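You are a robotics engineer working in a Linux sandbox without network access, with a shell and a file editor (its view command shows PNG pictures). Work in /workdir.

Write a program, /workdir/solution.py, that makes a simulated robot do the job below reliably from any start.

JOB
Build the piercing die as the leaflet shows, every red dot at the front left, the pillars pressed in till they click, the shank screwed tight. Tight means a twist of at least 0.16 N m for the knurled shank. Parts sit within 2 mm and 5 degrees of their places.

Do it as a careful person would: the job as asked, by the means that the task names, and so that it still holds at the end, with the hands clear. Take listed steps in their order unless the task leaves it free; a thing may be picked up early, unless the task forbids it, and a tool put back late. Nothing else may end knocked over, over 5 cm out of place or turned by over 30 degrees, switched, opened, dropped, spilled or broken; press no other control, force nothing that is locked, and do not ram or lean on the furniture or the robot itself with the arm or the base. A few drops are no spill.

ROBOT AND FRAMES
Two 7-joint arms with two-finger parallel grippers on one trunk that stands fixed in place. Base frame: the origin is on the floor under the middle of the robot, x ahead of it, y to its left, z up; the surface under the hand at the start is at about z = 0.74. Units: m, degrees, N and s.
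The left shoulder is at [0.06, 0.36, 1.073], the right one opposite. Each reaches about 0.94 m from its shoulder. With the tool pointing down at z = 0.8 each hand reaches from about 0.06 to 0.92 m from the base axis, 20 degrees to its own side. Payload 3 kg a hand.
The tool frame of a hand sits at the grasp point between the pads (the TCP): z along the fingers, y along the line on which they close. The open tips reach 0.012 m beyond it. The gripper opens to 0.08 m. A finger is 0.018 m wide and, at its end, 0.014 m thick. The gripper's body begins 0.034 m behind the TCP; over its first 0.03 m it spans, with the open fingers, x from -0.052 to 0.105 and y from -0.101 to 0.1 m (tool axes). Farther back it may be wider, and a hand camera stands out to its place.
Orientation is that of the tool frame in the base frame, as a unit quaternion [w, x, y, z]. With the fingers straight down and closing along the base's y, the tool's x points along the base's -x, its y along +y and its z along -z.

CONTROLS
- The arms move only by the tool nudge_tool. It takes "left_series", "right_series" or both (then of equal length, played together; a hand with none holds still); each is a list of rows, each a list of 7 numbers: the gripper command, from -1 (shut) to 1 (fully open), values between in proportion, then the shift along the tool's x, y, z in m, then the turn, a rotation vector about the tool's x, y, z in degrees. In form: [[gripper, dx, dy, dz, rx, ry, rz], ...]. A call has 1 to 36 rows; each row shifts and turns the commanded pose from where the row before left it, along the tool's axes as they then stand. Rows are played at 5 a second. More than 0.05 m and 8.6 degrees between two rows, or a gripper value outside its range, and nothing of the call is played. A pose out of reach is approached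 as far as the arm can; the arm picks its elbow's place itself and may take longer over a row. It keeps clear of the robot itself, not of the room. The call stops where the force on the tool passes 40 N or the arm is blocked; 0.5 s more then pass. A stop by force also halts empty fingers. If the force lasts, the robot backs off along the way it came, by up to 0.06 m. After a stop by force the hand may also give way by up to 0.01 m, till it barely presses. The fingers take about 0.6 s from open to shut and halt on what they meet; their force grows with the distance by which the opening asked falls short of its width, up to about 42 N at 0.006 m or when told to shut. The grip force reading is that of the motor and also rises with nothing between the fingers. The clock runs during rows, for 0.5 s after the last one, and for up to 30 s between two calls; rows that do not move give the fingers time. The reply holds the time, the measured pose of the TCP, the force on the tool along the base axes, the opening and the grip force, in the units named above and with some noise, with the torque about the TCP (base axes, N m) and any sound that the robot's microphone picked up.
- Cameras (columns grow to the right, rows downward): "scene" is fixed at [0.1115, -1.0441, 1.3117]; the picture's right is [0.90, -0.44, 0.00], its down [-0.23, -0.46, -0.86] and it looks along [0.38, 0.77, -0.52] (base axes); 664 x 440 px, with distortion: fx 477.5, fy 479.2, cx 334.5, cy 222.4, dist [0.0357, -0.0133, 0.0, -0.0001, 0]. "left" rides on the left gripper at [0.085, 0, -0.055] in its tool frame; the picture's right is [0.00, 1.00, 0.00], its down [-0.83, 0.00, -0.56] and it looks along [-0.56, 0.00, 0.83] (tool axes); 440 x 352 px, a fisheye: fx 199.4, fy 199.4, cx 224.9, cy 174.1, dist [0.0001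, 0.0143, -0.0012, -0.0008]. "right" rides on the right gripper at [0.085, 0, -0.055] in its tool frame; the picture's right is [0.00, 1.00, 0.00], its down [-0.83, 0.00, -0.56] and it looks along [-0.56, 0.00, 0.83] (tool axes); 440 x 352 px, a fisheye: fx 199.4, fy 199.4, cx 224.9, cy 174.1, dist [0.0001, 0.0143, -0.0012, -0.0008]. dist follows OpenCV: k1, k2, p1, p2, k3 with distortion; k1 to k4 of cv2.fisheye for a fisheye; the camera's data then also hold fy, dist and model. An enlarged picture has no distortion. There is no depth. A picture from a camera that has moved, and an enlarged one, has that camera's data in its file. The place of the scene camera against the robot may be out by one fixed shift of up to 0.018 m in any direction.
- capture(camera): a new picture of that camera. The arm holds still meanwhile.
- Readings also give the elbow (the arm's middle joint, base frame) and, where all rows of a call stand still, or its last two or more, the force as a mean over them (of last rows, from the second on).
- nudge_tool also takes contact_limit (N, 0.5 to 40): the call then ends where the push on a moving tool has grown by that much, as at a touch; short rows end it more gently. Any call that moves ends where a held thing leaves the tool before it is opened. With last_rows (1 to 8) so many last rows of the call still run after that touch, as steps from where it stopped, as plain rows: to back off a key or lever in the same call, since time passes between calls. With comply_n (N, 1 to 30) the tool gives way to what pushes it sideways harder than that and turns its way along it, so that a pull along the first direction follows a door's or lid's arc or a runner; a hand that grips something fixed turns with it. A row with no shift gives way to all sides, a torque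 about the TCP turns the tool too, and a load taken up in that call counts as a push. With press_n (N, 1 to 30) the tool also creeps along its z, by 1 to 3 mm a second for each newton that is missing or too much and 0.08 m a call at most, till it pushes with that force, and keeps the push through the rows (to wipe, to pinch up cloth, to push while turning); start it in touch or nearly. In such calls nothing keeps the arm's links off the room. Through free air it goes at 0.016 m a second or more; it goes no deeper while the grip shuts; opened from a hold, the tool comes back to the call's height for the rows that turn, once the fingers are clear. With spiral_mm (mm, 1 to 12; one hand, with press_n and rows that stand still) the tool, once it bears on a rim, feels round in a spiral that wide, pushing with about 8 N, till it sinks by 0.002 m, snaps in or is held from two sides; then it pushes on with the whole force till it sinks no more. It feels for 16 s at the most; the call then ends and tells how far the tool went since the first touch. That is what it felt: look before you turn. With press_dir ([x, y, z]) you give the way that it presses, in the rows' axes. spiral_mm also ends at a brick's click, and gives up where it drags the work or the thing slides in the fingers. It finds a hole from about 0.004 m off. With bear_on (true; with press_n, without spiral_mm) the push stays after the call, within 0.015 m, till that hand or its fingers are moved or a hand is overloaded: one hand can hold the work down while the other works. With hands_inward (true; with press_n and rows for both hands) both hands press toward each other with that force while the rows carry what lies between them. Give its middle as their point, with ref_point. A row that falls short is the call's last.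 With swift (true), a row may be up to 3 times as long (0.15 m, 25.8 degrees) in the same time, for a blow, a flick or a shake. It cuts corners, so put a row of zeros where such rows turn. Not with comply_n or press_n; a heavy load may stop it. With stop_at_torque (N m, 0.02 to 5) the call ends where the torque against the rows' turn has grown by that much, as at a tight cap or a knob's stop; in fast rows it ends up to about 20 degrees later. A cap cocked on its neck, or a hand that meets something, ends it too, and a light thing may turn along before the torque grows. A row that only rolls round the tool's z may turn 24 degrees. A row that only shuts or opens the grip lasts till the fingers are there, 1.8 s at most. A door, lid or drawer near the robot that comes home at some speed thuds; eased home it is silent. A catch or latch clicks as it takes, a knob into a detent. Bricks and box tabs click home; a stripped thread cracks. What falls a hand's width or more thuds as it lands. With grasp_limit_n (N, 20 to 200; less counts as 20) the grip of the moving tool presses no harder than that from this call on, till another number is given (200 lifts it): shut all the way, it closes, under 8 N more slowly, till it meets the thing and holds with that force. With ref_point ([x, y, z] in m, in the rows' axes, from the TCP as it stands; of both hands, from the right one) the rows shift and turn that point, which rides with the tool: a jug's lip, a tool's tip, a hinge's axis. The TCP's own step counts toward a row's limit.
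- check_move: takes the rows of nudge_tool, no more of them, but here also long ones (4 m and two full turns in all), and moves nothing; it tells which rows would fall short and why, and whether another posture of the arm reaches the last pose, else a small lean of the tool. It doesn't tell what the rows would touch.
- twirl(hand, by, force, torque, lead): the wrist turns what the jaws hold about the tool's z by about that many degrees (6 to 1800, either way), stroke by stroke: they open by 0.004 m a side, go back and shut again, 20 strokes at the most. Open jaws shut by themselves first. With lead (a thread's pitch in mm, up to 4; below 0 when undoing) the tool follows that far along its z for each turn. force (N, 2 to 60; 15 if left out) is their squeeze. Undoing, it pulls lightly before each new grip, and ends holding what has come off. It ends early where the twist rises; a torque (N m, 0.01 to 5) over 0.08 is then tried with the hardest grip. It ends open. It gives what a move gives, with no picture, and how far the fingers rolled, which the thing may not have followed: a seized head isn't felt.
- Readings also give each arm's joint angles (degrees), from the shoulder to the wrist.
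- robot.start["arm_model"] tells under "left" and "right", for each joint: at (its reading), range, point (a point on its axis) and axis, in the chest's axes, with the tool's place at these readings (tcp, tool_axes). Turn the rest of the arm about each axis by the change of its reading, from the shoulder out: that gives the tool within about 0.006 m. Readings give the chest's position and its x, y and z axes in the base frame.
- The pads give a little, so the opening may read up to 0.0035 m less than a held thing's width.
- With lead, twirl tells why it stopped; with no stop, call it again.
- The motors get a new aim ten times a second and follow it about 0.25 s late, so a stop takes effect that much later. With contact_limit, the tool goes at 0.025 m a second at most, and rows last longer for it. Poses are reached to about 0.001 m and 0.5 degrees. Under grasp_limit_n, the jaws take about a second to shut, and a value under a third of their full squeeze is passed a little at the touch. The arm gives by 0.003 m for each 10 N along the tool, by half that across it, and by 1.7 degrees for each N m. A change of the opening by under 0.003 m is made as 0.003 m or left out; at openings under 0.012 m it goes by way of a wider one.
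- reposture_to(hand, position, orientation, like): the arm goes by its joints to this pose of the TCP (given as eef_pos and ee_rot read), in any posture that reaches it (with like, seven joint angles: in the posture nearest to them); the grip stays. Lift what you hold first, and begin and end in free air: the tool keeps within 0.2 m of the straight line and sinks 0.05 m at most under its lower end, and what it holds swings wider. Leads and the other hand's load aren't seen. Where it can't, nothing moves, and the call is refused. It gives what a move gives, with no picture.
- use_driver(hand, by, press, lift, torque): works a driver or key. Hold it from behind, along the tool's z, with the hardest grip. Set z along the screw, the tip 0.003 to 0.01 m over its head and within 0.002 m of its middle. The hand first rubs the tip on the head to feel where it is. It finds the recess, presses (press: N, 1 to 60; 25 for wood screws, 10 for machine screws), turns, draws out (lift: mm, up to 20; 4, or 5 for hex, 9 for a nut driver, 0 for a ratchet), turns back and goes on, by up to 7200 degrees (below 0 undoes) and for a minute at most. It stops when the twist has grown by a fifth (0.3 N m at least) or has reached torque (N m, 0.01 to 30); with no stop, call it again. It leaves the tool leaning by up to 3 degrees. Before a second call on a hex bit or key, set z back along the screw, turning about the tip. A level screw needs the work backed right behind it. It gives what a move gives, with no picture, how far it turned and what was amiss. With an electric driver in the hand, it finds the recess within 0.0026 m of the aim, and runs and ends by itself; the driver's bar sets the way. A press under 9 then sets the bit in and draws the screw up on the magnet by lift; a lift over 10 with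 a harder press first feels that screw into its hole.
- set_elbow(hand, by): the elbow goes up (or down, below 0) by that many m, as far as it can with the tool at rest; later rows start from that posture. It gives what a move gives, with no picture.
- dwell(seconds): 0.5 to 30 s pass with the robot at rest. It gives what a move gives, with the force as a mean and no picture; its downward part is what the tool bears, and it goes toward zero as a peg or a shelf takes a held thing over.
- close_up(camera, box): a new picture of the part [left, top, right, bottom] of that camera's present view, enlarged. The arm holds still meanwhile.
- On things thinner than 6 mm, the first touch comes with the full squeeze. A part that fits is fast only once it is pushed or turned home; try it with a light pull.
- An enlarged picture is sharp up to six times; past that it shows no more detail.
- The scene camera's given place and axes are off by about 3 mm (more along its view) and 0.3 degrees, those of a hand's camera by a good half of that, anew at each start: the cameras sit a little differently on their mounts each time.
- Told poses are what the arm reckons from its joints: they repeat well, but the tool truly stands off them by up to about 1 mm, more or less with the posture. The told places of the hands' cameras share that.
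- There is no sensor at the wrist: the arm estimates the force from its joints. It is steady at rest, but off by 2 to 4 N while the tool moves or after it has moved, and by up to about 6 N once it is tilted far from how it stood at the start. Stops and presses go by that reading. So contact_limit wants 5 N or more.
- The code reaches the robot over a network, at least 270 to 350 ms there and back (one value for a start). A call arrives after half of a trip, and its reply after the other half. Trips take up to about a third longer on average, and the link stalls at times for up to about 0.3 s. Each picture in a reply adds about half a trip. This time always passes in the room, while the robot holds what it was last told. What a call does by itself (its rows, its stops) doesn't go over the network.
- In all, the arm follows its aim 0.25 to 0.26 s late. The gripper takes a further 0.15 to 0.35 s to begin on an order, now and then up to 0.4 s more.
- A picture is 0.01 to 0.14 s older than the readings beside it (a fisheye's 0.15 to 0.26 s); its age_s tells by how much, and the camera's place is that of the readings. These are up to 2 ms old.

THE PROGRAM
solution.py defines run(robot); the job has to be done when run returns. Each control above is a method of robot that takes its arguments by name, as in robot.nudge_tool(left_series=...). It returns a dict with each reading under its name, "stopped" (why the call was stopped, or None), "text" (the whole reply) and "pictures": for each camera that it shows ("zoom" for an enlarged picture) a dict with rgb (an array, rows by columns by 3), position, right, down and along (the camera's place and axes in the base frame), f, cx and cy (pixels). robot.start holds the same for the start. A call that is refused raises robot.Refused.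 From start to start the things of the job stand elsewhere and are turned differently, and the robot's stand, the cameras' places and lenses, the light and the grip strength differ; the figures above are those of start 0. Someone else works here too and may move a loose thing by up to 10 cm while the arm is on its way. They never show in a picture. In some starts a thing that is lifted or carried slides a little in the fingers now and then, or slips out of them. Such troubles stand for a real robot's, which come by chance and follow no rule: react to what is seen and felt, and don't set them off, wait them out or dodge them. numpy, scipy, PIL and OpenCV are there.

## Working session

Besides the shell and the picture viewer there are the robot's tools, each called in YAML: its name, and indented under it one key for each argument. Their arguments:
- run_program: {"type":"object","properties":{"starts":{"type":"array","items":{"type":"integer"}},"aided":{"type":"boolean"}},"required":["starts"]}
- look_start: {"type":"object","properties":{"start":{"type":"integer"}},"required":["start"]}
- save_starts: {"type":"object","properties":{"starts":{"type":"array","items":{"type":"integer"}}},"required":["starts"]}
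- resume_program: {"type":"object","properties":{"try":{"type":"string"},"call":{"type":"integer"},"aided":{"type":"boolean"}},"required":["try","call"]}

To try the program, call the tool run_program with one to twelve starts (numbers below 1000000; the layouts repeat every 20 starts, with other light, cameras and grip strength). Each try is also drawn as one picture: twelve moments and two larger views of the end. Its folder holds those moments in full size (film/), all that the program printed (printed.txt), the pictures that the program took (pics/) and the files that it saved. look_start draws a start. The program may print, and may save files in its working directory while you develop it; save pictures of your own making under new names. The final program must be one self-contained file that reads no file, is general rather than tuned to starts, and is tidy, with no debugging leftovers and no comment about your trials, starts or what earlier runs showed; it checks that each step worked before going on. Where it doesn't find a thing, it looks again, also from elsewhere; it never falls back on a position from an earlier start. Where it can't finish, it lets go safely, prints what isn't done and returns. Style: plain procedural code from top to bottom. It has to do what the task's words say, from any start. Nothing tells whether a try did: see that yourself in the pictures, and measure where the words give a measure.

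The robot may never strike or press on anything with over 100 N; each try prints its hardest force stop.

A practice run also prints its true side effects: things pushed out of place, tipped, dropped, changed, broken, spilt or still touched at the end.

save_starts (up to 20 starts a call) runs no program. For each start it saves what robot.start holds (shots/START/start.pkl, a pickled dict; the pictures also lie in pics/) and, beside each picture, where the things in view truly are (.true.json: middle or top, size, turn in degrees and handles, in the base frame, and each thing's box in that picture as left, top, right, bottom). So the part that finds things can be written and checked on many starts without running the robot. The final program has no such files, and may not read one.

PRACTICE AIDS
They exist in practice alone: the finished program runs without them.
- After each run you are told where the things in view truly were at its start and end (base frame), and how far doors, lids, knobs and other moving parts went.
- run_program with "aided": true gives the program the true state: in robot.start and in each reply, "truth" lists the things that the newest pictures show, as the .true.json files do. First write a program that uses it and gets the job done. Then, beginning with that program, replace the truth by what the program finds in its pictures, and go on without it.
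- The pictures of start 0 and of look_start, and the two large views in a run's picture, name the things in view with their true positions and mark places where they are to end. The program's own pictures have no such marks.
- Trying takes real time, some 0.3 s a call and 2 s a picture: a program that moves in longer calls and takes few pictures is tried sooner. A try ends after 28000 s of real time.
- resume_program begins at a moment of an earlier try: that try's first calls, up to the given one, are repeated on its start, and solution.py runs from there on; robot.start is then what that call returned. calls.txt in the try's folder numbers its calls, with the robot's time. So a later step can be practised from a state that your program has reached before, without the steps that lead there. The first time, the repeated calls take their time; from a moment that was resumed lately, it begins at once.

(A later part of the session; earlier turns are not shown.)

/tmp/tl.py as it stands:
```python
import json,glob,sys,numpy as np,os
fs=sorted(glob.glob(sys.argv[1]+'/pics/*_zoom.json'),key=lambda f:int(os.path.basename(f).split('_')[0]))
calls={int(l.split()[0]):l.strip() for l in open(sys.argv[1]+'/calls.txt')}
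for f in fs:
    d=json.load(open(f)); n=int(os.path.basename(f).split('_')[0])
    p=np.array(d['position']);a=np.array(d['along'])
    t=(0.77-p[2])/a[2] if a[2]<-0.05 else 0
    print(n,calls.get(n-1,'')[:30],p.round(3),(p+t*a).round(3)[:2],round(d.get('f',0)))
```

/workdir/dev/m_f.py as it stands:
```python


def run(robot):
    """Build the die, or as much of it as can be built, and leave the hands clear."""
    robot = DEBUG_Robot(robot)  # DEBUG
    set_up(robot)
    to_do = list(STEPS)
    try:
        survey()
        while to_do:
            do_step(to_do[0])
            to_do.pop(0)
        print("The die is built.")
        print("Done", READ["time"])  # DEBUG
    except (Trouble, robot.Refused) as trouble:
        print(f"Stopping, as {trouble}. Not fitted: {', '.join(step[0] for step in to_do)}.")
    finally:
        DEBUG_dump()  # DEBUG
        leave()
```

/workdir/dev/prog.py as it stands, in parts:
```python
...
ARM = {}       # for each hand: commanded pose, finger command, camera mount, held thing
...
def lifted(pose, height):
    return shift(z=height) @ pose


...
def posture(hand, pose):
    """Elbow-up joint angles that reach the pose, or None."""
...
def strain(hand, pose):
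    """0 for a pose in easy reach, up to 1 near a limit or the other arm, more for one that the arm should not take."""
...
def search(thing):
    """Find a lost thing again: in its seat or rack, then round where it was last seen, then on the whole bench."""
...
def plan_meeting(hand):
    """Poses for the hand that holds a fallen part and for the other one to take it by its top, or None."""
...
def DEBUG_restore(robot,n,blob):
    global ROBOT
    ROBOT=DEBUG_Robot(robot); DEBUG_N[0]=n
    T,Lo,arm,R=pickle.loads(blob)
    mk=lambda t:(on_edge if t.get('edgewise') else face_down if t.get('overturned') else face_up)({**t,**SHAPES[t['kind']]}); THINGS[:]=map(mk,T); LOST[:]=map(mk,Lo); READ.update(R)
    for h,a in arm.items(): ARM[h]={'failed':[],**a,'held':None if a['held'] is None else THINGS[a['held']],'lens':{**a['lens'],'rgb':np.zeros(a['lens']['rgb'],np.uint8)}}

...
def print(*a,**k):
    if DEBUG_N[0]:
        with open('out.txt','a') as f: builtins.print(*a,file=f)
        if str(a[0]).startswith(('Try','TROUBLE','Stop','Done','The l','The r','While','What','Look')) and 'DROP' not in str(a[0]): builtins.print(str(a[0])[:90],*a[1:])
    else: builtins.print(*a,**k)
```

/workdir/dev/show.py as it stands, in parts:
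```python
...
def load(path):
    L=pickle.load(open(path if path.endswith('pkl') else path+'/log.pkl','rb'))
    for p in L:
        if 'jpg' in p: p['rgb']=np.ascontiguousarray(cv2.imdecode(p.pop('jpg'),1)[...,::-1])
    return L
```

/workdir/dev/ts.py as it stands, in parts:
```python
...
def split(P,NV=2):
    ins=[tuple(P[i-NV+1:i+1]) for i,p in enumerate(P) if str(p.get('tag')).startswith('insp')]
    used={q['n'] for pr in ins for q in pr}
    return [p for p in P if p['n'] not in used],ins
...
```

```bash
cd /workdir; grep -v "^   in \|^   guess" runs/049_start711/out.txt | cut -c1-260 | head -70
```

```text
  inspect [ 521. -287.  750.] [0.75] 1439.2
  search large punch 0.75 [ 552.97 -287.18  745.01  119.73    0.95 -133.5 ]  
drag large punch right [ 525.14 -293.62  770.04 -127.28  127.28    0.  ] [0.09   0.0014 0.    ] 1439.2
  look 0.54 [-0.22  0.41  0.54  0.49  0.81 -0.03]
      1469.5 right {'contact_limit': 7} err [ 0.1 -0.5  4.5] [ 0.1 -0.1 -0. ] F [-0.7, 1.4, -1.7] T [-0.23, 0.07, 0.15] w 0.0 q [-28  30  29 138 -43  21 -51] stopped in row 8 (right hand): F changed by as much as was a {}
  dragged [0.4 3.8 3.2] [90.6 -0.2  1.6]
  inspect [ 602. -285.  750.] [0.76] 1518.2
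  search large punch 0.76 [ 634.31 -285.6   745.01  120.09    0.18 -133.91]  
take large punch right cost 0.5 grip [-6.8  0.  28. ] pitch -90 yaw -180 gap 32 t=1518 pic 11
  reposture right [-39. -30.  -0. 144.  -0.  66. -39.] [-37. -30.  -1. 144.  -1.  66. -38.] [ 0.64 -1.06  0.27  0.   -0.11  0.11] 1531.9 None
  look 0.47 [ 0.08  0.57 -0.27  0.09 -0.84 -0.  ]
  look 0.51 [ 0.81 -0.1   0.27  0.03 -0.45 -0.  ]
  hold 0.49 [-0.57 -0.21  0.08  0.    0.37 -0.02] 0.0129
hand over right [384.12   0.   820.   -74.5  106.39  38.78] [  0.     0.    55.   177.27  31.26  -0.  ] 1551.3
  short:  right_torque: [0.16, 0.07, -0.03] | right_width: 0.0129 | right_grip_force: 36.8 | right hand out of reach, approached as far as the arm can: row 4 (row 4: joint 6 at its end (1 is at the shoulder); short by 0.004 m and 2.0 degrees) | right joints al
  reposture right [-39. -30.  -0. 144.  -0.  66. -39.] [-37. -30.  -1. 144.  -0.  66. -38.] [ 1.15 -0.7  -0.13 -0.11 -0.23  0.11] 1576.0 None
  short: ght_torque: [-0.1, -0.02, -0.02] | right_width: 0.0129 | right_grip_force: 36.9 | right hand out of reach, approached as far as the arm can: row 16 (row 16: joint 6 at its end (1 is at the shoulder); short by 0.009 m and 1.0 degrees) | right joints al
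  reposture right [-39. -30.  -0. 144.  -0.  66. -39.] [-37. -30.  -1. 144.  -1.  66. -38.] [ 0.35 -1.2  -0.43  0.11  0.11 -0.11] 1603.9 None
Trying again, as the right hand was stopped on its way: it fell short.
   at 1603.9 pic 14 []
hand over right [384.12   0.   820.   -74.5  106.39  38.78] [  0.     0.    55.   177.27  31.26  -0.  ] 1603.9
  short: right_torque: [0.0, -0.07, 0.07] | right_width: 0.0129 | right_grip_force: 37.1 | right hand out of reach, approached as far as the arm can: row 16 (row 16: joint 6 at its end (1 is at the shoulder); short by 0.011 m and 1.0 degrees) | right joints al
The right arm keeps its posture: it found no way there; nothing moved
  slid? 0.22 0.53 [-3.35 -0.06  4.09  0.    5.89 -0.03]
  hold 0.53 [-3.35 -0.06  4.09  0.    5.89 -0.03] 0.0129
  reposture left [ 31. -15.  -3. 144.  50.  57. -92.] [ 30. -15.  -2. 144.  51.  56. -92.] [-0.15 -0.25 -0.35 -0.13  0.06 -0.  ] 1642.7 None
  reposture right [-39. -30.  -0. 144.  -0.  66. -39.] [-37. -30.  -1. 144.  -0.  66. -38.] [ 0.17 -1.1  -0.33 -0.23  0.   -0.23] 1665.7 None
  hold 0.3 [ 0.08 -0.4   0.96  0.25  0.2   0.  ] 0.0188
put ('large punch', 25, 0, 58, 104) left -85 0.004 1665.7 16
  hold 0.33 [ 0.39  0.12  0.86  0.26 -0.23  0.  ] 0.0188
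  die 0.66 [-0.54  0.31  0.08  0.    0.   -0.04] 1
  hold 0.39 [ 0.22  0.1   0.16  0.21 -0.92 -0.  ] 0.0188
  die 0.63 [-0.56  0.19  0.23  0.    0.   -0.07] 1
   end 4.0 [-1.1 -1.6 -0.5] [0.5 0.2 4.4]
  after large punch 0.55 [-0.1  -0.29 -0.52]
take upper shoe right cost 1.3 grip [ 0.  0. 20.] pitch -0 yaw 88 gap 72 t=1705 pic 22
  reposture left [-39. -30.   0. 144.   0.  66. -39.] [-37. -30.  -1. 144.  -1.  66. -38.] [ 0.06  0.38 -0.67 -0.11 -0.11 -0.23] 1716.2 None
  look 0.72 [ 0.78 -0.85  0.81  0.    0.    0.14]
  dot [ True  True] [ 0.36 -0.21]
  look 0.7 [0.09 0.16 0.08 0.   0.   0.01]
  hold 0.66 [ 0.16 -0.13  0.19 -0.04 -0.44  0.2 ] 0.0538
put ('upper shoe', 0, 0, 104, 136) right 90 0.0 1732.3 25
  hold 0.67 [ 0.03 -0.02 -0.05 -0.07 -0.03 -0.05] 0.0538
  die 0.73 [0.34 0.13 0.16 0.   0.   0.  ] 1
  hold 0.68 [ 0.    0.   -0.02 -0.01 -0.01 -0.01] 0.0538
  die 0.7 [ 0.39 -0.01  0.37  0.    0.   -0.  ] 1
   end -1.5 [-1.4  0.4  3.7] [0.4 0.3 0.4]
  after upper shoe 0.62 [-0.15  0.46  0.06]
take shank right cost 0.1 grip [ 0.  0. 36.] pitch -0 yaw -15 gap 48 t=1770 pic 31
  look 0.61 [-0.51 -0.7  -0.01  0.    0.    0.  ]
  look 0.56 [0.03 0.15 0.15 0.   0.   0.  ]
  hold 0.71 [-0.13 -0.17  0.24 -0.05 -0.05 -0.  ] 0.0297
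put ('shank', 0, 0, 125.5, 137) right 30 0.0 1788.9 34
  hold 0.72 [-0.   -0.    0.01 -0.03 -0.04  0.  ] 0.0297
  die 0.56 [ 0.01  0.31 -0.07  0.    0.   -0.08] 1
  hold 0.72 [ 0.02  0.03 -0.05 -0.01  0.    0.  ] 0.0297
  die 0.56 [-0.04  0.32 -0.15  0.    0.   -0.11] 1
   end 6.0 [-0.9  0.4 -1.7] [-0.3 -0.3  5.7]
  twirl : 0.0 | fingers rolled: 1000.0 | strokes: 7 [ 523.8  -141.05  903.61] [-0.8  3.1 -1.5]
  twirl : 0.1 | fingers rolled: 415.0 | strokes: 5 | stopped: the twist at the wrist rose to the torque asked for [ 524.2  -140.95  902.01] [-1.5  2.8 -0.4]
  after shank 0.61 [-0.1  -0.09 -0.38]
Done 1929.5
peak MB 173
```

View /workdir/runs/049_start711/film.png

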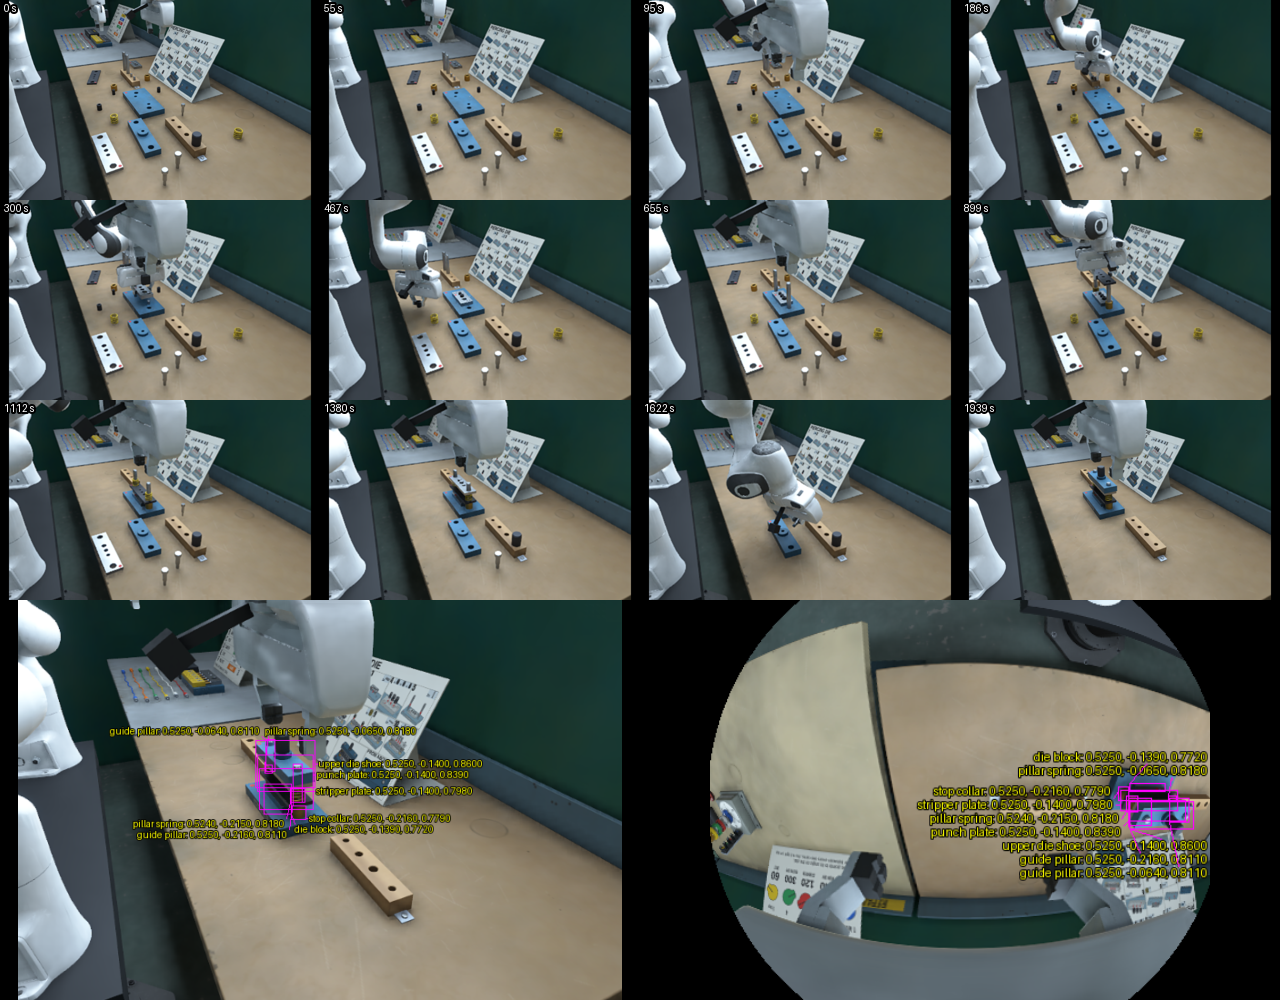

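```bash
cd /workdir; cat dev/s3b.py; sed -n 45,127p dev/s6.py; grep -h -A3 "^hand over" runs/03[5-9]*/out.txt runs/04*/out.txt | cut -c1-150 | grep -c "^hand over"; grep -A2 "^hand over" runs/03[5-9]*/out.txt runs/04*/out.txt | grep "short" | cut -c1-40 | sort | uniq -c; grep -h "^hand over" runs/03[5-9]*/out.txt runs/04*/out.txt | cut -c1-70 | sort | uniq -c; awk '$1>1545 && $1<1645' runs/049_start711/moves.txt | cut -c1-220
```

```text
# ---------------------------------------------------------------- reach

def forward(hand, joints):
    """The tool's pose, and a point on each joint's axis with that axis, for these joint angles."""
    arm = ARM[hand]
    rotation, offset = np.eye(3), np.zeros(3)
    points, axes = [], []
    for point, axis, angle in zip(arm["points"], arm["axes"], np.radians(joints - arm["at"])):
        points.append(rotation @ point + offset)
        axes.append(rotation @ axis)
        rotation = rotation @ cv2.Rodrigues(axis * angle)[0]
        offset = points[-1] - rotation @ point
    pose = shift(*offset)
    pose[:3, :3] = rotation
    return pose @ arm["tool"], np.array(points), np.array(axes)


def heading(hand, pose):
    away = pose[:3, 3] - ARM[hand]["points"][0]
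    return float(np.degrees(np.arctan2(away[1], away[0])))


def unwound_yaw(hand, pose):
    """The pose's yaw, on that full turn which the wrist can take."""
    middle = heading(hand, pose) - 45 * SIDE[hand]
    return middle + wrap(yaw_of(pose) - middle)


def posture(hand, pose):
    """Elbow-up joint angles that reach the pose, or None."""
    arm = ARM[hand]
    swing = -SIDE[hand] * heading(hand, pose)
    rest = np.array([swing, 15, 0, 110, 0, 55, swing + SIDE[hand] * unwound_yaw(hand, pose)])
    joints = rest.copy()
    for i in range(30):
        tool, points, axes = forward(hand, joints)
        miss = np.r_[pose[:3, 3] - tool[:3, 3], 0.3 * cv2.Rodrigues(pose[:3, :3] @ tool[:3, :3].T)[0].ravel()]
        if i > 3 and norm(miss) < 0.5 * MM:
            return joints
        jacobian = np.r_[np.cross(axes, tool[:3, 3] - points).T, 0.3 * axes.T]
        solver = jacobian.T @ inv(jacobian @ jacobian.T + 1e-4 * np.eye(6))
        pull = np.radians(rest - joints) * [0, 0, 0.3, 0, 0, 0, 0] * (i < 4)
        step = np.degrees(solver @ (miss - jacobian @ pull) + pull)
        joints = np.clip(joints + step / max(1, np.abs(step).max() / 25), *arm["range"].T)
    return None


def strain(hand, pose):
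    """0 for a pose in easy reach, up to 1 near a limit or the other arm, more for one that the arm should not take."""
    bulk = apply(pose, [[0, 0, -0.207], [0, 0.1, -0.08], [0, -0.1, -0.08], [0.1, 0, -0.07]])
    crowding = (0.2 - min(norm((bulk - ARM[OTHER[hand]]["points"][0])[:, :2], axis=1) - [0.1, 0, 0, 0])) / 0.063
    wrist = bulk[0] - ARM[hand]["points"][0]
    along = wrist @ pose[:3, 2]
    stretch = np.hypot(along, norm(wrist - along * pose[:3, 2]) - 0.088)
    joints = posture(hand, pose) if stretch < 0.713 else None
    if joints is None:
        return 9.0
    room = np.minimum(joints - ARM[hand]["range"][:, 0], ARM[hand]["range"][:, 1] - joints)
    return float(max(0, crowding, (stretch - 0.66) / 0.053, (25 - room.min()) / 20))


def room_for(hand, pose, floor=TABLE):
    """The clearance of the hand and of what it holds, a level floor included."""
    arm = ARM[hand]
    points = hand_skin(arm["gap"])
    if arm["held"]:
        points = np.vstack([points, apply(arm["grip"], skin_of(arm["held"]["solids"], 8 * MM))])
    points = apply(pose, points)
    return min(clearance(points), points[:, 2].min() - floor)


def polar(hand, pose):
    """A tool pose as distance and heading from the shoulder, height, lean and the wrist's turn."""
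    away, angle = pose[:3, 3] - ARM[hand]["points"][0], heading(hand, pose)
    facing = turn("z", -angle) @ pose
    lean = np.cross(UP, -facing[:3, 2])
    lean *= np.arccos(np.clip(-facing[2, 2], -1, 1)) / max(norm(lean), 1e-9)
    middle = -45 * SIDE[hand]
    spin = middle + wrap(yaw_of(twist(np.r_[0, 0, 0, -lean]) @ facing) - middle)
    return np.array([np.hypot(*away[:2]), angle, pose[2, 3], *lean[:2], spin])


def from_polar(hand, values):
    distance, angle, z, lean_x, lean_y, spin = values
    return (shift(*ARM[hand]["points"][0][:2], z) @ turn("z", angle) @ twist([distance, 0, 0, lean_x, lean_y, 0])
            @ tool_pose([0, 0, 0], spin))


def travel(hand, goal, again=True):
    """Go round the shoulder to the goal, over the things on the bench; with a load slowly and low."""
    start, loaded = ARM[hand]["aim"], bool(ARM[hand]["held"])
    first, last = polar(hand, start), polar(hand, goal)
    change = np.abs(last - first)
    count = int(max(np.hypot(change[0], np.radians(change[1]) * max(first[0], last[0])) / 0.018,
                    (change[1] + change[5] + np.degrees(np.hypot(*change[3:5]))) / 6)) + 1
    ways = first + np.linspace(0, 1, count + 1)[:, None] * (last - first)
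    ways[:, 2] = min(first[2], last[2]) if loaded else ways[:, 2]
    wanted = np.clip(min(room_for(hand, start), room_for(hand, goal)) - 0.5 * MM, 8 * MM, 14 * MM)
    floor = TABLE if loaded else TABLE + TALLEST_LOOSE
    for values in ways[1:-1]:
        while values[2] < 1.25 and room_for(hand, from_polar(hand, values), floor) < wanted:
            values[2] += 0.008
    ways[[0, -1], 2] = first[2], last[2]
    ways[:, 2] = maximum_filter1d(ways[:, 2], 5)
    path = [from_polar(hand, values) for values in ways[::1 if loaded else 2]] + [from_polar(hand, ways[-1]), goal]
    path = [pose for before, pose in zip([start] + path, path) if np.abs(pose - before).max() > 1e-6] or [goal]
    stopped = move(hand, *path, step=0.02 if loaded else 0.045)
    if stopped == SHORT:
        reached = np.argmin([norm((pose - ARM[hand]["aim"])[:3, 3]) for pose in path])
        move(hand, *([start] + path)[reached:reached // 2:-1] or [start], step=0.02)
        move(hand, lifted(ARM[hand]["aim"], max(PARKS[hand][2, 3] - ARM[hand]["aim"][2, 3], 0)), step=0.02)
        if ARM[hand]["aim"][2, 3] > 0.98:
            reposture(hand, PARKS[hand])
            if again:
                return travel(hand, goal, False)
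    if stopped:
        ARM[hand]["failed"].append(goal)
        raise Trouble(f"the {hand} hand was stopped on its way: {stopped}")


def is_askew(hand):
    """Whether the arm has drifted far from its usual posture."""
    usual = posture(hand, ARM[hand]["aim"])
    return usual is None or np.abs(joints_of(hand) - usual).max() > 30


def reposture(hand, pose):
    """Go by the joints to a pose high in free air, into the arm's usual posture there."""
    usual = posture(hand, pose)
    x, y, z, w = Rotation.from_matrix(pose[:3, :3]).as_quat().tolist()
    try:
        if usual is not None:
            take_in(hand, ROBOT.reposture_to(hand=hand, position=pose[:3, 3].tolist(), orientation=[w, x, y, z],
                                             like=usual.round(1).tolist()), 1)
        print("  reposture", hand, usual is not None and usual.round(), joints_of(hand).round(), DEBUG_six(inv(pose) @ measured(hand)), READ["time"], READ["stopped"])  # DEBUG
    except ROBOT.Refused as refusal:
        print(f"The {hand} arm keeps its posture: {refusal}")


def park(hand):
    if np.abs(ARM[hand]["aim"] - PARKS[hand]).max() > 0.02:
        travel(hand, PARKS[hand])
        if is_askew(hand):
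            reposture(hand, PARKS[hand])
37
      1 runs/036_start500/out.txt-  short: ight_
      1 runs/036_start500/out.txt-  short: right
      1 runs/049_start711/out.txt-  short:  righ
      1 runs/049_start711/out.txt-  short: right
      1 hand over left [334.07  70.   820.    94.15  94.15 -49.01] [  0.     0
      1 hand over left [334.07  70.   840.   100.84 100.84 -41.77] [  11.     
      1 hand over left [375.97   0.   820.    74.5  106.39 -38.78] [   0.     
      2 hand over left [385.21   0.   820.    74.5  106.39 -38.78] [   0.     
      1 hand over left [423.81  70.   820.    80.06 114.33 -33.16] [   0.     
      1 hand over right [ 483.83  -70.    880.   -100.84  100.84   41.77] [   
      1 hand over right [ 524.02   70.    820.   -100.84  100.84   41.77] [ -0
      1 hand over right [ 524.11   70.    820.   -100.84  100.84   41.77] [ -0
      1 hand over right [ 576.39   70.    820.   -100.84  100.84   41.77] [  0
      1 hand over right [335.97 -70.   820.   -80.06 114.33  33.16] [  0.     
      1 hand over right [375.97   0.   820.   -74.5  106.39  38.78] [  0.     
      1 hand over right [375.97   0.   820.   -74.5  106.39  38.78] [  0.    -
      2 hand over right [384.12   0.   820.   -74.5  106.39  38.78] [  0.     
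      1 hand over right [384.17   0.   820.   -74.5  106.39  38.78] [  0.    -
      1 hand over right [384.17   0.   820.   -74.5  106.39  38.78] [ -0.     
      2 hand over right [384.75   0.   820.   -74.5  106.39  38.78] [   0.    
      1 hand over right [384.75   0.   820.   -74.5  106.39  38.78] [  0.     
      1 hand over right [385.07   0.   820.   -74.5  106.39  38.78] [  0.    -
      1 hand over right [385.28   0.   820.   -74.5  106.39  38.78] [  0.     
      1 hand over right [385.29   0.   820.   -74.5  106.39  38.78] [ -0.     
      1 hand over right [385.78   0.   820.   -74.5  106.39  38.78] [   0.    
      1 hand over right [385.78   0.   820.   -74.5  106.39  38.78] [  0.     
      1 hand over right [386.37   0.   820.   -74.5  106.39  38.78] [  0.     
      1 hand over right [386.37   0.   820.   -74.5  106.39  38.78] [  0.    -
      1 hand over right [386.37   0.   820.   -74.5  106.39  38.78] [ -0.     
      1 hand over right [386.37   0.   860.   -94.15  94.15  49.01] [22.    0.
      1 hand over right [386.37   0.   880.   -94.15  94.15  49.01] [   0.    
      1 hand over right [483.41 -70.   820.   -74.5  106.39  38.78] [   0.    
      1 hand over right [483.41 -70.   820.   -94.15  94.15  49.01] [  0.   0.
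      1 hand over right [484.11 -70.   840.   -94.15  94.15  49.01] [   0.   -
      1 hand over right [484.13 -70.   820.   -94.15  94.15  49.01] [   0.    
      1 hand over right [484.24 -70.   820.   -74.5  106.39  38.78] [  0.    -
      1 hand over right [484.26 -70.   820.   -94.15  94.15  49.01] [  -0.    
      1 hand over right [576.39  70.   840.   -80.06 114.33  33.16] [  -0.    
1547.0 right {'contact_limit': 9} err [-0.1 -0.2 -0.2] [-0.1  0.3  0.4] F [-0.8, 1.6, -1.4] T [-0.14, 0.14, 0.02] w 0.0319 q [  -4   36   11  119  -11   33 -165]  {}
1548.9 right {} err [-0.1 -0.2 -0. ] [-0.   0.2  0.3] F [-0.7, 1.5, -1.6] T [-0.18, 0.17, 0.03] w 0.0129 q [  -4   36   11  119  -11   33 -165]  {}
1551.3 right {} err [ 0.  -0.2 -0.6] [-0.   0.2  0.3] F [-1.1, 1.4, -1.2] T [-0.19, 0.0, -0.12] w 0.0129 q [  -5   34   12  119  -11   35 -165]  {}
1560.9 right {} err [ 74.9 -54.8  54. ] [  1.   17.7 -31.4] F [-0.8, 2.6, -3.1] T [-0.12, -0.06, 0.06] w 0.0129 q [ -36   52   80  147   56  -32 -139]  {}
1562.7 right {} err [ 51.4 -35.4  30.6] [  2.1  12.  -21.7] F [0.6, 1.7, -3.2] T [0.16, 0.07, -0.03] w 0.0129 q [-23  40  57 155   4 -33 -77]  {}
1567.6 right {} err [ 0.3 -0.8 -0.3] [0.1 0.1 0.3] F [0.4, 2.0, -2.6] T [-0.2, 0.27, -0.02] w 0.0129 q [ -34   18   53  142  -17   12 -104]  {}
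1571.1 right {} err [-0.2 -0.1 -0.4] [0. 0. 0.] F [-0.3, 1.6, -3.0] T [-0.06, -0.03, -0.11] w 0.0129 q [ -99   23  124  133  -15   44 -101]  {}
1584.4 right {} err [ 108.8 -311.    -1.7] [25.5 26.8 23.3] F [-0.4, 1.9, -1.9] T [-0.18, 0.0, 0.02] w 0.0129 q [-51  30  55 160  20 -24 -62]  {}
1588.4 right {} err [  68.3 -110.3   62.7] [11.1 10.5  7. ] F [0.0, 3.6, -2.3] T [-0.1, -0.02, -0.02] w 0.0129 q [-43  36  67 162   4 -32 -53]  {}
1593.9 right {} err [-0.3  0.1 -0.3] [ 0.2 -0.2  0.1] F [-0.5, 1.5, -1.6] T [-0.07, 0.07, -0.03] w 0.0129 q [-51  20  45 161  12 -16 -51]  {}
1598.3 right {} err [-0.1 -0.6  1.3] [-0. -0.  0.] F [-0.2, 3.7, -2.7] T [-0.3, 0.02, -0.08] w 0.0129 q [-140   46  136  152  -33   46   -9]  {}
1612.7 right {} err [ 111.3 -309.1    0.4] [26.1 26.8 23.1] F [0.2, 2.0, -4.5] T [-0.14, -0.12, -0.06] w 0.0129 q [-50  29  54 160  20 -25 -61]  {}
1616.7 right {} err [  71.4 -111.3   65.9] [11.7 10.1  7. ] F [1.0, 1.6, -3.6] T [0.0, -0.07, 0.07] w 0.0129 q [-43  35  67 162   3 -33 -52]  {}
1622.2 right {} err [-1.4  0.1 -0.1] [0.2 0.1 0.2] F [0.4, 3.2, -1.4] T [-0.3, 0.3, -0.11] w 0.0129 q [-51  20  46 161  15 -16 -53]  {}
1626.6 right {} err [ 0.8 -0.7  0.5] [ 0.  -0.1 -0.1] F [-0.9, 2.3, -3.5] T [-0.24, -0.02, -0.13] w 0.0129 q [-139   46  135  151  -34   46   -8]  {}
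1635.9 right {} err [ 56.4 -86.9  63.9] [9.4 8.2 5.5] F [0.1, 4.1, -3.6] T [0.05, 0.01, -0.1] w 0.0129 q [ -68   76   73  148 -132   29   45]  {}
1639.0 right {} err [-1.4 -0.2 -0.1] [-0.2 -0.1  0. ] F [-0.2, 2.2, -2.8] T [0.11, 0.03, 0.1] w 0.0129 q [ -54   90   62  141 -154   25   51]  {}
```

```bash
cd /workdir; python3 - <<'E'
import glob,re
for f in sorted(glob.glob('runs/03[5-9]*/out.txt')+glob.glob('runs/04*/out.txt')):
    try: M=[l for l in open(f.replace('out.txt','moves.txt'))]
    except: continue
    for l in open(f):
        if l.startswith('hand over'):
            t=float(l.split()[-1]); h=l.split()[2]
            ms=[m for m in M if float(m.split()[0])>=t and m.split()[1]==h][:3]
            print(f[5:17],l[10:62],[re.search(r'q \[(.*?)\]',m).group(1) for m in ms])
E
cd dev; python3 - <<'E'
from tl import *
S=pickle.load(open('/workdir/runs/049_start711/states.pkl','rb'))
e=[s for s in S if s[0]=='meet'][0]
class R: pass
DEBUG_restore(R(),0,e[-1])
builtins.print(ARM['right']['range'])
m=plan_meeting('right')
for dz in (0,.1,.2): builtins.print(posture('right',lifted(m[0],dz)).round(),strain('right',lifted(m[0],dz)))
E
```

```text
035_start403 right [ 483.83  -70.    880.   -100.84  100.84   41. ['-24  52  24  87  24  56  62', '-50  46  70 144   2   9 -73', '-51  48  71 146  -2   6 -79']
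035_start403 right [484.26 -70.   820.   -94.15  94.15  49.01] [  [' 26  35   8 122 -27  19  53', '-56  78  60 138 -58   8 -50', '-56  78  60 138 -58   9 -51']
036_start500 right [386.37   0.   860.   -94.15  94.15  49.01] [2 [' 17  39  25 114 -27  73   2', '-40  59  64 155 -15 -17 -71', '-39  59  64 155 -15 -18 -71']
036_start500 right [386.37   0.   820.   -74.5  106.39  38.78] [  ['-17  29 -24 135  32  20  37', '-61  29  81 154  40 -19 -44', '-40  38  69 160   4 -33 -41']
036_start500 right [386.37   0.   880.   -94.15  94.15  49.01] [  ['-52  19  46 155  72  28  24', ' -33   20   67  147  101   25 -131', ' -26   22   66  144  106   25 -158']
036_start500 right [386.37   0.   820.   -74.5  106.39  38.78] [  ['-24  34  19 124 -10  25 -91', '  34   18    8  144  145   36 -171', '  35   18    8  144  145   38 -170']
036_start500 right [386.37   0.   820.   -74.5  106.39  38.78] [  [' -55   28   17  134   -1   20 -101', '-56  36  83 156  32 -22 -87', '-38  41  64 158   4 -32 -64']
036_start500 right [385.07   0.   820.   -74.5  106.39  38.78] [  [' 15  31  26 132 -55  24 104', ' -48   80   63  139 -160   22   67', ' -48   80   63  139 -160   22   67']
036_start506 right [384.17   0.   820.   -74.5  106.39  38.78] [  [' 48  41   6 106  -8  33  27', '  63   18  -18  146  145   43 -162', '  63   18  -18  146  145   43 -162']
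036_start506 left [423.81  70.   820.    80.06 114.33 -33.16] [   [' 36  45  12  87 -14  52 -45', '-30  47  52 157 -11 -32 -56', '-30  47  51 157 -11 -32 -56']
036_start506 right [384.17   0.   820.   -74.5  106.39  38.78] [  ['-20  28  -1 125   1  27 -90', '  -3   20   37  138  145   18 -183', '   1   23   39  143  148   32 -183']
036_start508 left [375.97   0.   820.    74.5  106.39 -38.78] [   ['-10  38  42 126 -47  33 -24', '  58   17  -13  147  146   42 -165', '  58   17  -13  147  146   42 -165']
036_start508 right [375.97   0.   820.   -74.5  106.39  38.78] [  [' 40  27   9 136 -18  18 107', '  84   21  -37  148  146   47 -157', '  84   21  -37  148  146   47 -157']
036_start508 right [375.97   0.   820.   -74.5  106.39  38.78] [  [' -5  29  15 133 -15  18 -57', '  50   16   -5  147  146   41 -167', '  50   16   -5  147  146   41 -167']
036_start508 left [334.07  70.   840.   100.84 100.84 -41.77] [   [' 51  68  28  61 -40  97 -13', '-44  45  60 166 -23 -19 -62', '-44  45  60 166 -24 -19 -62']
036_start508 left [334.07  70.   820.    94.15  94.15 -49.01] [   [' 46  48  20  99 -22  31 -16', '-47  61  54 165 -26 -22 -75', '-47  61  54 165 -26 -22 -75']
036_start508 right [335.97 -70.   820.   -80.06 114.33  33.16] [  [' 6 46 20 96  8 73 32', '   1   12   40  154  146   26 -176', '   1   12   40  154  146   26 -176']
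036_start510 right [484.13 -70.   820.   -94.15  94.15  49.01] [  [' 20  39   3 106  -3  34 -51', ' -49   64   66  143   15    1 -107', ' -49   64   66  143   15    1 -107']
036_start510 right [ 524.11   70.    820.   -100.84  100.84   41. ['  -6   67   46   72  -49   61 -172', ' -12   58   47   96  -43   36 -121', ' -22   42   63   95  -31   54 -125']
036_start510 right [484.11 -70.   840.   -94.15  94.15  49.01] [  ['  0  46  31 109 -81  24 -99', '-55  71  62 142 -42   4 -61', '-55  71  62 142 -42   5 -61']
036_start510 right [483.41 -70.   820.   -94.15  94.15  49.01] [  [' -8  21   0 142   0  18  49', '-59  44  71 148   6   5 -59', '-51  67  62 143 -12   0 -86']
036_start510 right [484.24 -70.   820.   -74.5  106.39  38.78] [  ['  -8   19   16  150   -2   17 -142', ' -49   76   70  148   22  -28 -108', ' -48   75   70  148   23  -27 -108']
036_start510 right [483.41 -70.   820.   -74.5  106.39  38.78] [  ['-10  45   7  98 -16  31  38', '-35  52  48 147 -37 -29 -40', '-32  55  44 145 -37 -31 -42']
036_start512 right [ 576.39   70.    820.   -100.84  100.84   41. [' 18  52   9  85  -9  44 -60', '-13  57  52 114  12   8 -86', '-13  57  52 114  12   7 -86']
036_start516 right [385.28   0.   820.   -74.5  106.39  38.78] [  ['  4  35  37 132 -50  27  98', ' -49   81   63  139 -160   22   66', ' -48   81   63  139 -160   21   66']
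036_start516 left [385.21   0.   820.    74.5  106.39 -38.78] [   [' -8  39  38 117 -44  41 -37', ' 21  30   9 146 -31 -29 -19', '-66  35  98 146 -60  16   0']
036_start516 left [385.21   0.   820.    74.5  106.39 -38.78] [   [' 21  22  21 145 -28  17 -21', '  63   18  -18  146  144   43 -162', '  63   18  -18  146  145   43 -163']
036_start516 right [385.78   0.   820.   -74.5  106.39  38.78] [  ['-53  49  24  97 -27  39 -65', '-33  23  43 144 -29 -11 -29', ' -51   85   63  140 -156   23   58']
036_start516 right [385.78   0.   820.   -74.5  106.39  38.78] [  ['-10  34  14 121 -21  28 -53', '  40   17    4  145  145   39 -169', '  40   17    4  145  145   39 -169']
039_start512 right [576.39  70.   840.   -80.06 114.33  33.16] [  ['-54  45  40 124  90  34  19', '-24  34  57 121  70   6 -68', ' -8  53  55 116  46 -11 -97']
040_start514 right [ 524.02   70.    820.   -100.84  100.84   41. ['   3   52   45  106  -44   50 -133', '-18  58  54 123 -11   1 -66', '-18  58  54 123 -11   0 -66']
042_start631 right [385.29   0.   820.   -74.5  106.39  38.78] [  ['-36  24  14 144  10  12 -91', '  30   10    8  144  138   27 -165', '  33   18   10  145  146   38 -171']
042_start633 right [384.75   0.   820.   -74.5  106.39  38.78] [  ['-12  42  27 113 -32  33 -87', '  50   17   -6  145  145   41 -166', '  50   17   -6  145  145   41 -166']
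042_start633 right [384.75   0.   820.   -74.5  106.39  38.78] [  [' 11  29  17 134 -36  19  90', '  78   20  -32  146  145   46 -158', '  78   20  -32  146  145   46 -158']
042_start633 right [384.75   0.   820.   -74.5  106.39  38.78] [  ['-24  28   2 125   5  27 -95', '  -5   20   38  137  144   16 -184', '   2   23   38  143  148   32 -182']
049_start711 right [384.12   0.   820.   -74.5  106.39  38.78] [  ['  -5   34   12  119  -11   35 -165', ' -36   52   80  147   56  -32 -139', '-23  40  57 155   4 -33 -77']
049_start711 right [384.12   0.   820.   -74.5  106.39  38.78] [  ['-50  29  54 160  20 -25 -61', '-43  35  67 162   3 -33 -52', '-51  20  46 161  15 -16 -53']
[[-164.  164.]
 [ -99.   99.]
 [-164.  164.]
 [   6.  174.]
 [-164.  164.]
 [ -33.  179.]
 [-209.  119.]]
[  27.   18.   15.  145.  146.   37. -173.] 0.3494426927667703
[  47.    0.   -1.  148.  136.   28. -154.] 0.0
[  83.  -16.  -32.  147.  121.   11. -139.] 0.0
```

```bash
cd /workdir/dev && ls && cat final.sh && grep -n "def hand_over" -A70 s8b*.py
```

```text
build.sh
data.py
dbg.py
e1.py
e2.py
e3.py
e4.py
edge.py
final.sh
fit0.py
fm.py
idx.py
ins.py
lg.sh
lib0.py
m1.py
m2.py
m3.py
m4.py
m5.py
m_1.py
m_a.py
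m_d.py
m_f.py
m_r.py
m_t.py
m_x.py
mem.py
mix.py
mkres.py
ortho.py
prof.py
prog.py
s1.py
s2.py
s3.py
s3b.py
s4.py
s5.py
s6.py
s7.py
s7b.py
s8.py
s8b.py
s8c.py
same.py
show.py
st.py
sub.py
t.py
t1.py
t10.py
t11.py
t12.py
t13.py
t14.py
t2.py
t3.py
t4.py
t5.py
t6.py
t7.py
t8.py
t9.py
tl.py
tlk.py
tp.py
ts.py
ts2.py
ts3.py
ts4.py
tsv.py
tv.py
v.py
#!/bin/bash
# stripped final build -> /workdir/solution.py
cd /workdir/dev
python3 - <<'P'
import glob,re
s="\n\n".join(open(f).read().strip("\n")+"\n" for f in sorted(f for f in glob.glob('s[0-9]*.py'))+['m_f.py'])
s="\n".join(l for l in s.split("\n") if not l.endswith("# DEBUG"))
s=re.sub(r"\n{4,}","\n\n\n",s)
assert "DEBUG" not in s
open('/workdir/solution.py','w').write(s)
P
python3 -m pyflakes /workdir/solution.py 2>/dev/null; python3 -c "import ast;ast.parse(open('/workdir/solution.py').read())"; wc /workdir/solution.py
203:def hand_over(hand):
204-    """Pass a fallen part to the other hand, which takes it by its top. Returns whether it could."""
205-    arm, other = ARM[hand], OTHER[hand]
206-    thing, meeting = arm["held"], plan_meeting(hand)
207-    if not meeting:
208-        return False
209-    print("hand over", hand, DEBUG_six(meeting[0]), DEBUG_six(inv(arm["grip"]) @ inv(meeting[0]) @ meeting[1]), READ["time"])  # DEBUG
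210-    DEBUG_state("meet")  # DEBUG
211-    grip = inv(meeting[1]) @ meeting[0] @ arm["grip"]
212-    travel(hand, meeting[0])
213-    check_hold(hand)
214-    goal = thing["pose"] @ inv(grip)
215-    ARM[other]["gap"] = thing["width"] + 14 * MM
216-    reposture(other, lifted(goal @ shift(z=-0.06), 1.0 - goal[2, 3]))
217-    travel(other, goal @ shift(z=-0.06))
218-    stopped = move(other, goal, step=0.006, contact_limit=8)
219-    if stopped or not close_on(other, thing, grip, thing["width"]):
220-        set_gap(other, thing["width"] + 14 * MM)
221-        move(other, goal @ shift(z=-0.06), step=0.01)
222-        park(other)
223-        return False
224-    let_go(hand)
225-    move(hand, arm["aim"] @ shift(z=-0.06), step=0.01)
226-    park(hand)
227-    if thing["overturned"]:
228-        ARM[other].update(grip=flipped(thing, grip), misses=2)
229-        thing.update(face_up(thing))
230-    check_hold(other)
231-    return True
232-
233-
234-# ---------------------------------------------------------------- seating
235-
236-def seat_of(step):
237-    return known("lower shoe")[0]["pose"] @ shift(*np.array(step[1:4]) * MM)
238-
239-
240-def move_die(pose):
241-    """Take the lower shoe, with all that is on it, to be at this pose."""
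242-    shoe = known("lower shoe")[0]
243-    change = pose @ inv(shoe["pose"])
244-    for thing in [shoe] + [thing for thing in THINGS if thing["state"] == "fitted"]:
245-        thing["pose"] = change @ thing["pose"]
246-
247-
248-def fit_die(pictures, slack):
249-    """Fit the die, as far as it is built, to the pictures, looking this many mm round. Returns how well it does."""
250-    shoe = known("lower shoe")[0]
251-    guides = [thing for thing in THINGS
252-              if thing["state"] == "fitted" and (thing["kind"] == "pillar" or not thing["round"])]
253-    before = shoe["pose"]
254-    score = fit([shoe] + guides, pictures, [slack, slack, 0.5, 0, 0, 0.15 * slack], reach=slack * MM)
255-    for thing in THINGS:
256-        if thing["state"] == "fitted" and not any(thing is guide for guide in guides):
257-            thing["pose"] = shoe["pose"] @ inv(before) @ thing["pose"]
258-    return score
259-
260-
261-def sight_die(hand, pictures):
262-    """Find the die in this hand's pictures: where it stood at first, or else near that, as it may have been pushed."""
263-    rated = []
264-    for slacks in ((1,), (3, 1), (7, 3, 1)):
265-        if all(score < 0.35 for score, _ in rated):
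266-            move_die(ARM[hand]["shoe"])
267-            scores = [fit_die(pictures, slack) for slack in slacks]
268-            rated.append((scores[-1], known("lower shoe")[0]["pose"]))
269-    score, pose = max(rated, key=lambda entry: entry[0])
270-    move_die(pose)
271-    print("  die", round(score, 2), DEBUG_six(inv(ARM[hand]["shoe"]) @ pose), len(rated))  # DEBUG
272-    DEBUG_mark("die", known("lower shoe")[0])  # DEBUG
273-    if score < 0.2:
```

```bash
cd /workdir/dev && grep -n "^def " s6.py && sed -n '/^def travel/,/^def [a-z_]*(.*$/p' s6.py | head -80 && sed -n '/^def reposture/,/^$/p' s6.py && sed -n '/^def plan_meeting/,/^def hand_over/p' s8b.py
```

```text
3:def skin_of(solids, spacing):
25:def hand_skin(gap):
30:def clearance(points, skip=(), enough=30 * MM):
45:def room_for(hand, pose, floor=TABLE):
55:def polar(hand, pose):
66:def from_polar(hand, values):
72:def travel(hand, goal, again=True):
104:def is_askew(hand):
110:def reposture(hand, pose):
123:def park(hand):
def travel(hand, goal, again=True):
    """Go round the shoulder to the goal, over the things on the bench; with a load slowly and low."""
    start, loaded = ARM[hand]["aim"], bool(ARM[hand]["held"])
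    first, last = polar(hand, start), polar(hand, goal)
    change = np.abs(last - first)
    count = int(max(np.hypot(change[0], np.radians(change[1]) * max(first[0], last[0])) / 0.018,
                    (change[1] + change[5] + np.degrees(np.hypot(*change[3:5]))) / 6)) + 1
    ways = first + np.linspace(0, 1, count + 1)[:, None] * (last - first)
    ways[:, 2] = min(first[2], last[2]) if loaded else ways[:, 2]
    wanted = np.clip(min(room_for(hand, start), room_for(hand, goal)) - 0.5 * MM, 8 * MM, 14 * MM)
    floor = TABLE if loaded else TABLE + TALLEST_LOOSE
    for values in ways[1:-1]:
        while values[2] < 1.25 and room_for(hand, from_polar(hand, values), floor) < wanted:
            values[2] += 0.008
    ways[[0, -1], 2] = first[2], last[2]
    ways[:, 2] = maximum_filter1d(ways[:, 2], 5)
    path = [from_polar(hand, values) for values in ways[::1 if loaded else 2]] + [from_polar(hand, ways[-1]), goal]
    path = [pose for before, pose in zip([start] + path, path) if np.abs(pose - before).max() > 1e-6] or [goal]
    stopped = move(hand, *path, step=0.02 if loaded else 0.045)
    if stopped == SHORT:
        reached = np.argmin([norm((pose - ARM[hand]["aim"])[:3, 3]) for pose in path])
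        move(hand, *([start] + path)[reached:reached // 2:-1] or [start], step=0.02)
        move(hand, lifted(ARM[hand]["aim"], max(PARKS[hand][2, 3] - ARM[hand]["aim"][2, 3], 0)), step=0.02)
        if ARM[hand]["aim"][2, 3] > 0.98:
            reposture(hand, PARKS[hand])
            if again:
                return travel(hand, goal, False)
    if stopped:
        ARM[hand]["failed"].append(goal)
        raise Trouble(f"the {hand} hand was stopped on its way: {stopped}")


def is_askew(hand):
def reposture(hand, pose):
    """Go by the joints to a pose high in free air, into the arm's usual posture there."""
    usual = posture(hand, pose)
    x, y, z, w = Rotation.from_matrix(pose[:3, :3]).as_quat().tolist()
    try:
        if usual is not None:
            take_in(hand, ROBOT.reposture_to(hand=hand, position=pose[:3, 3].tolist(), orientation=[w, x, y, z],
                                             like=usual.round(1).tolist()), 1)
        print("  reposture", hand, usual is not None and usual.round(), joints_of(hand).round(), DEBUG_six(inv(pose) @ measured(hand)), READ["time"], READ["stopped"])  # DEBUG
    except ROBOT.Refused as refusal:
        print(f"The {hand} arm keeps its posture: {refusal}")
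```

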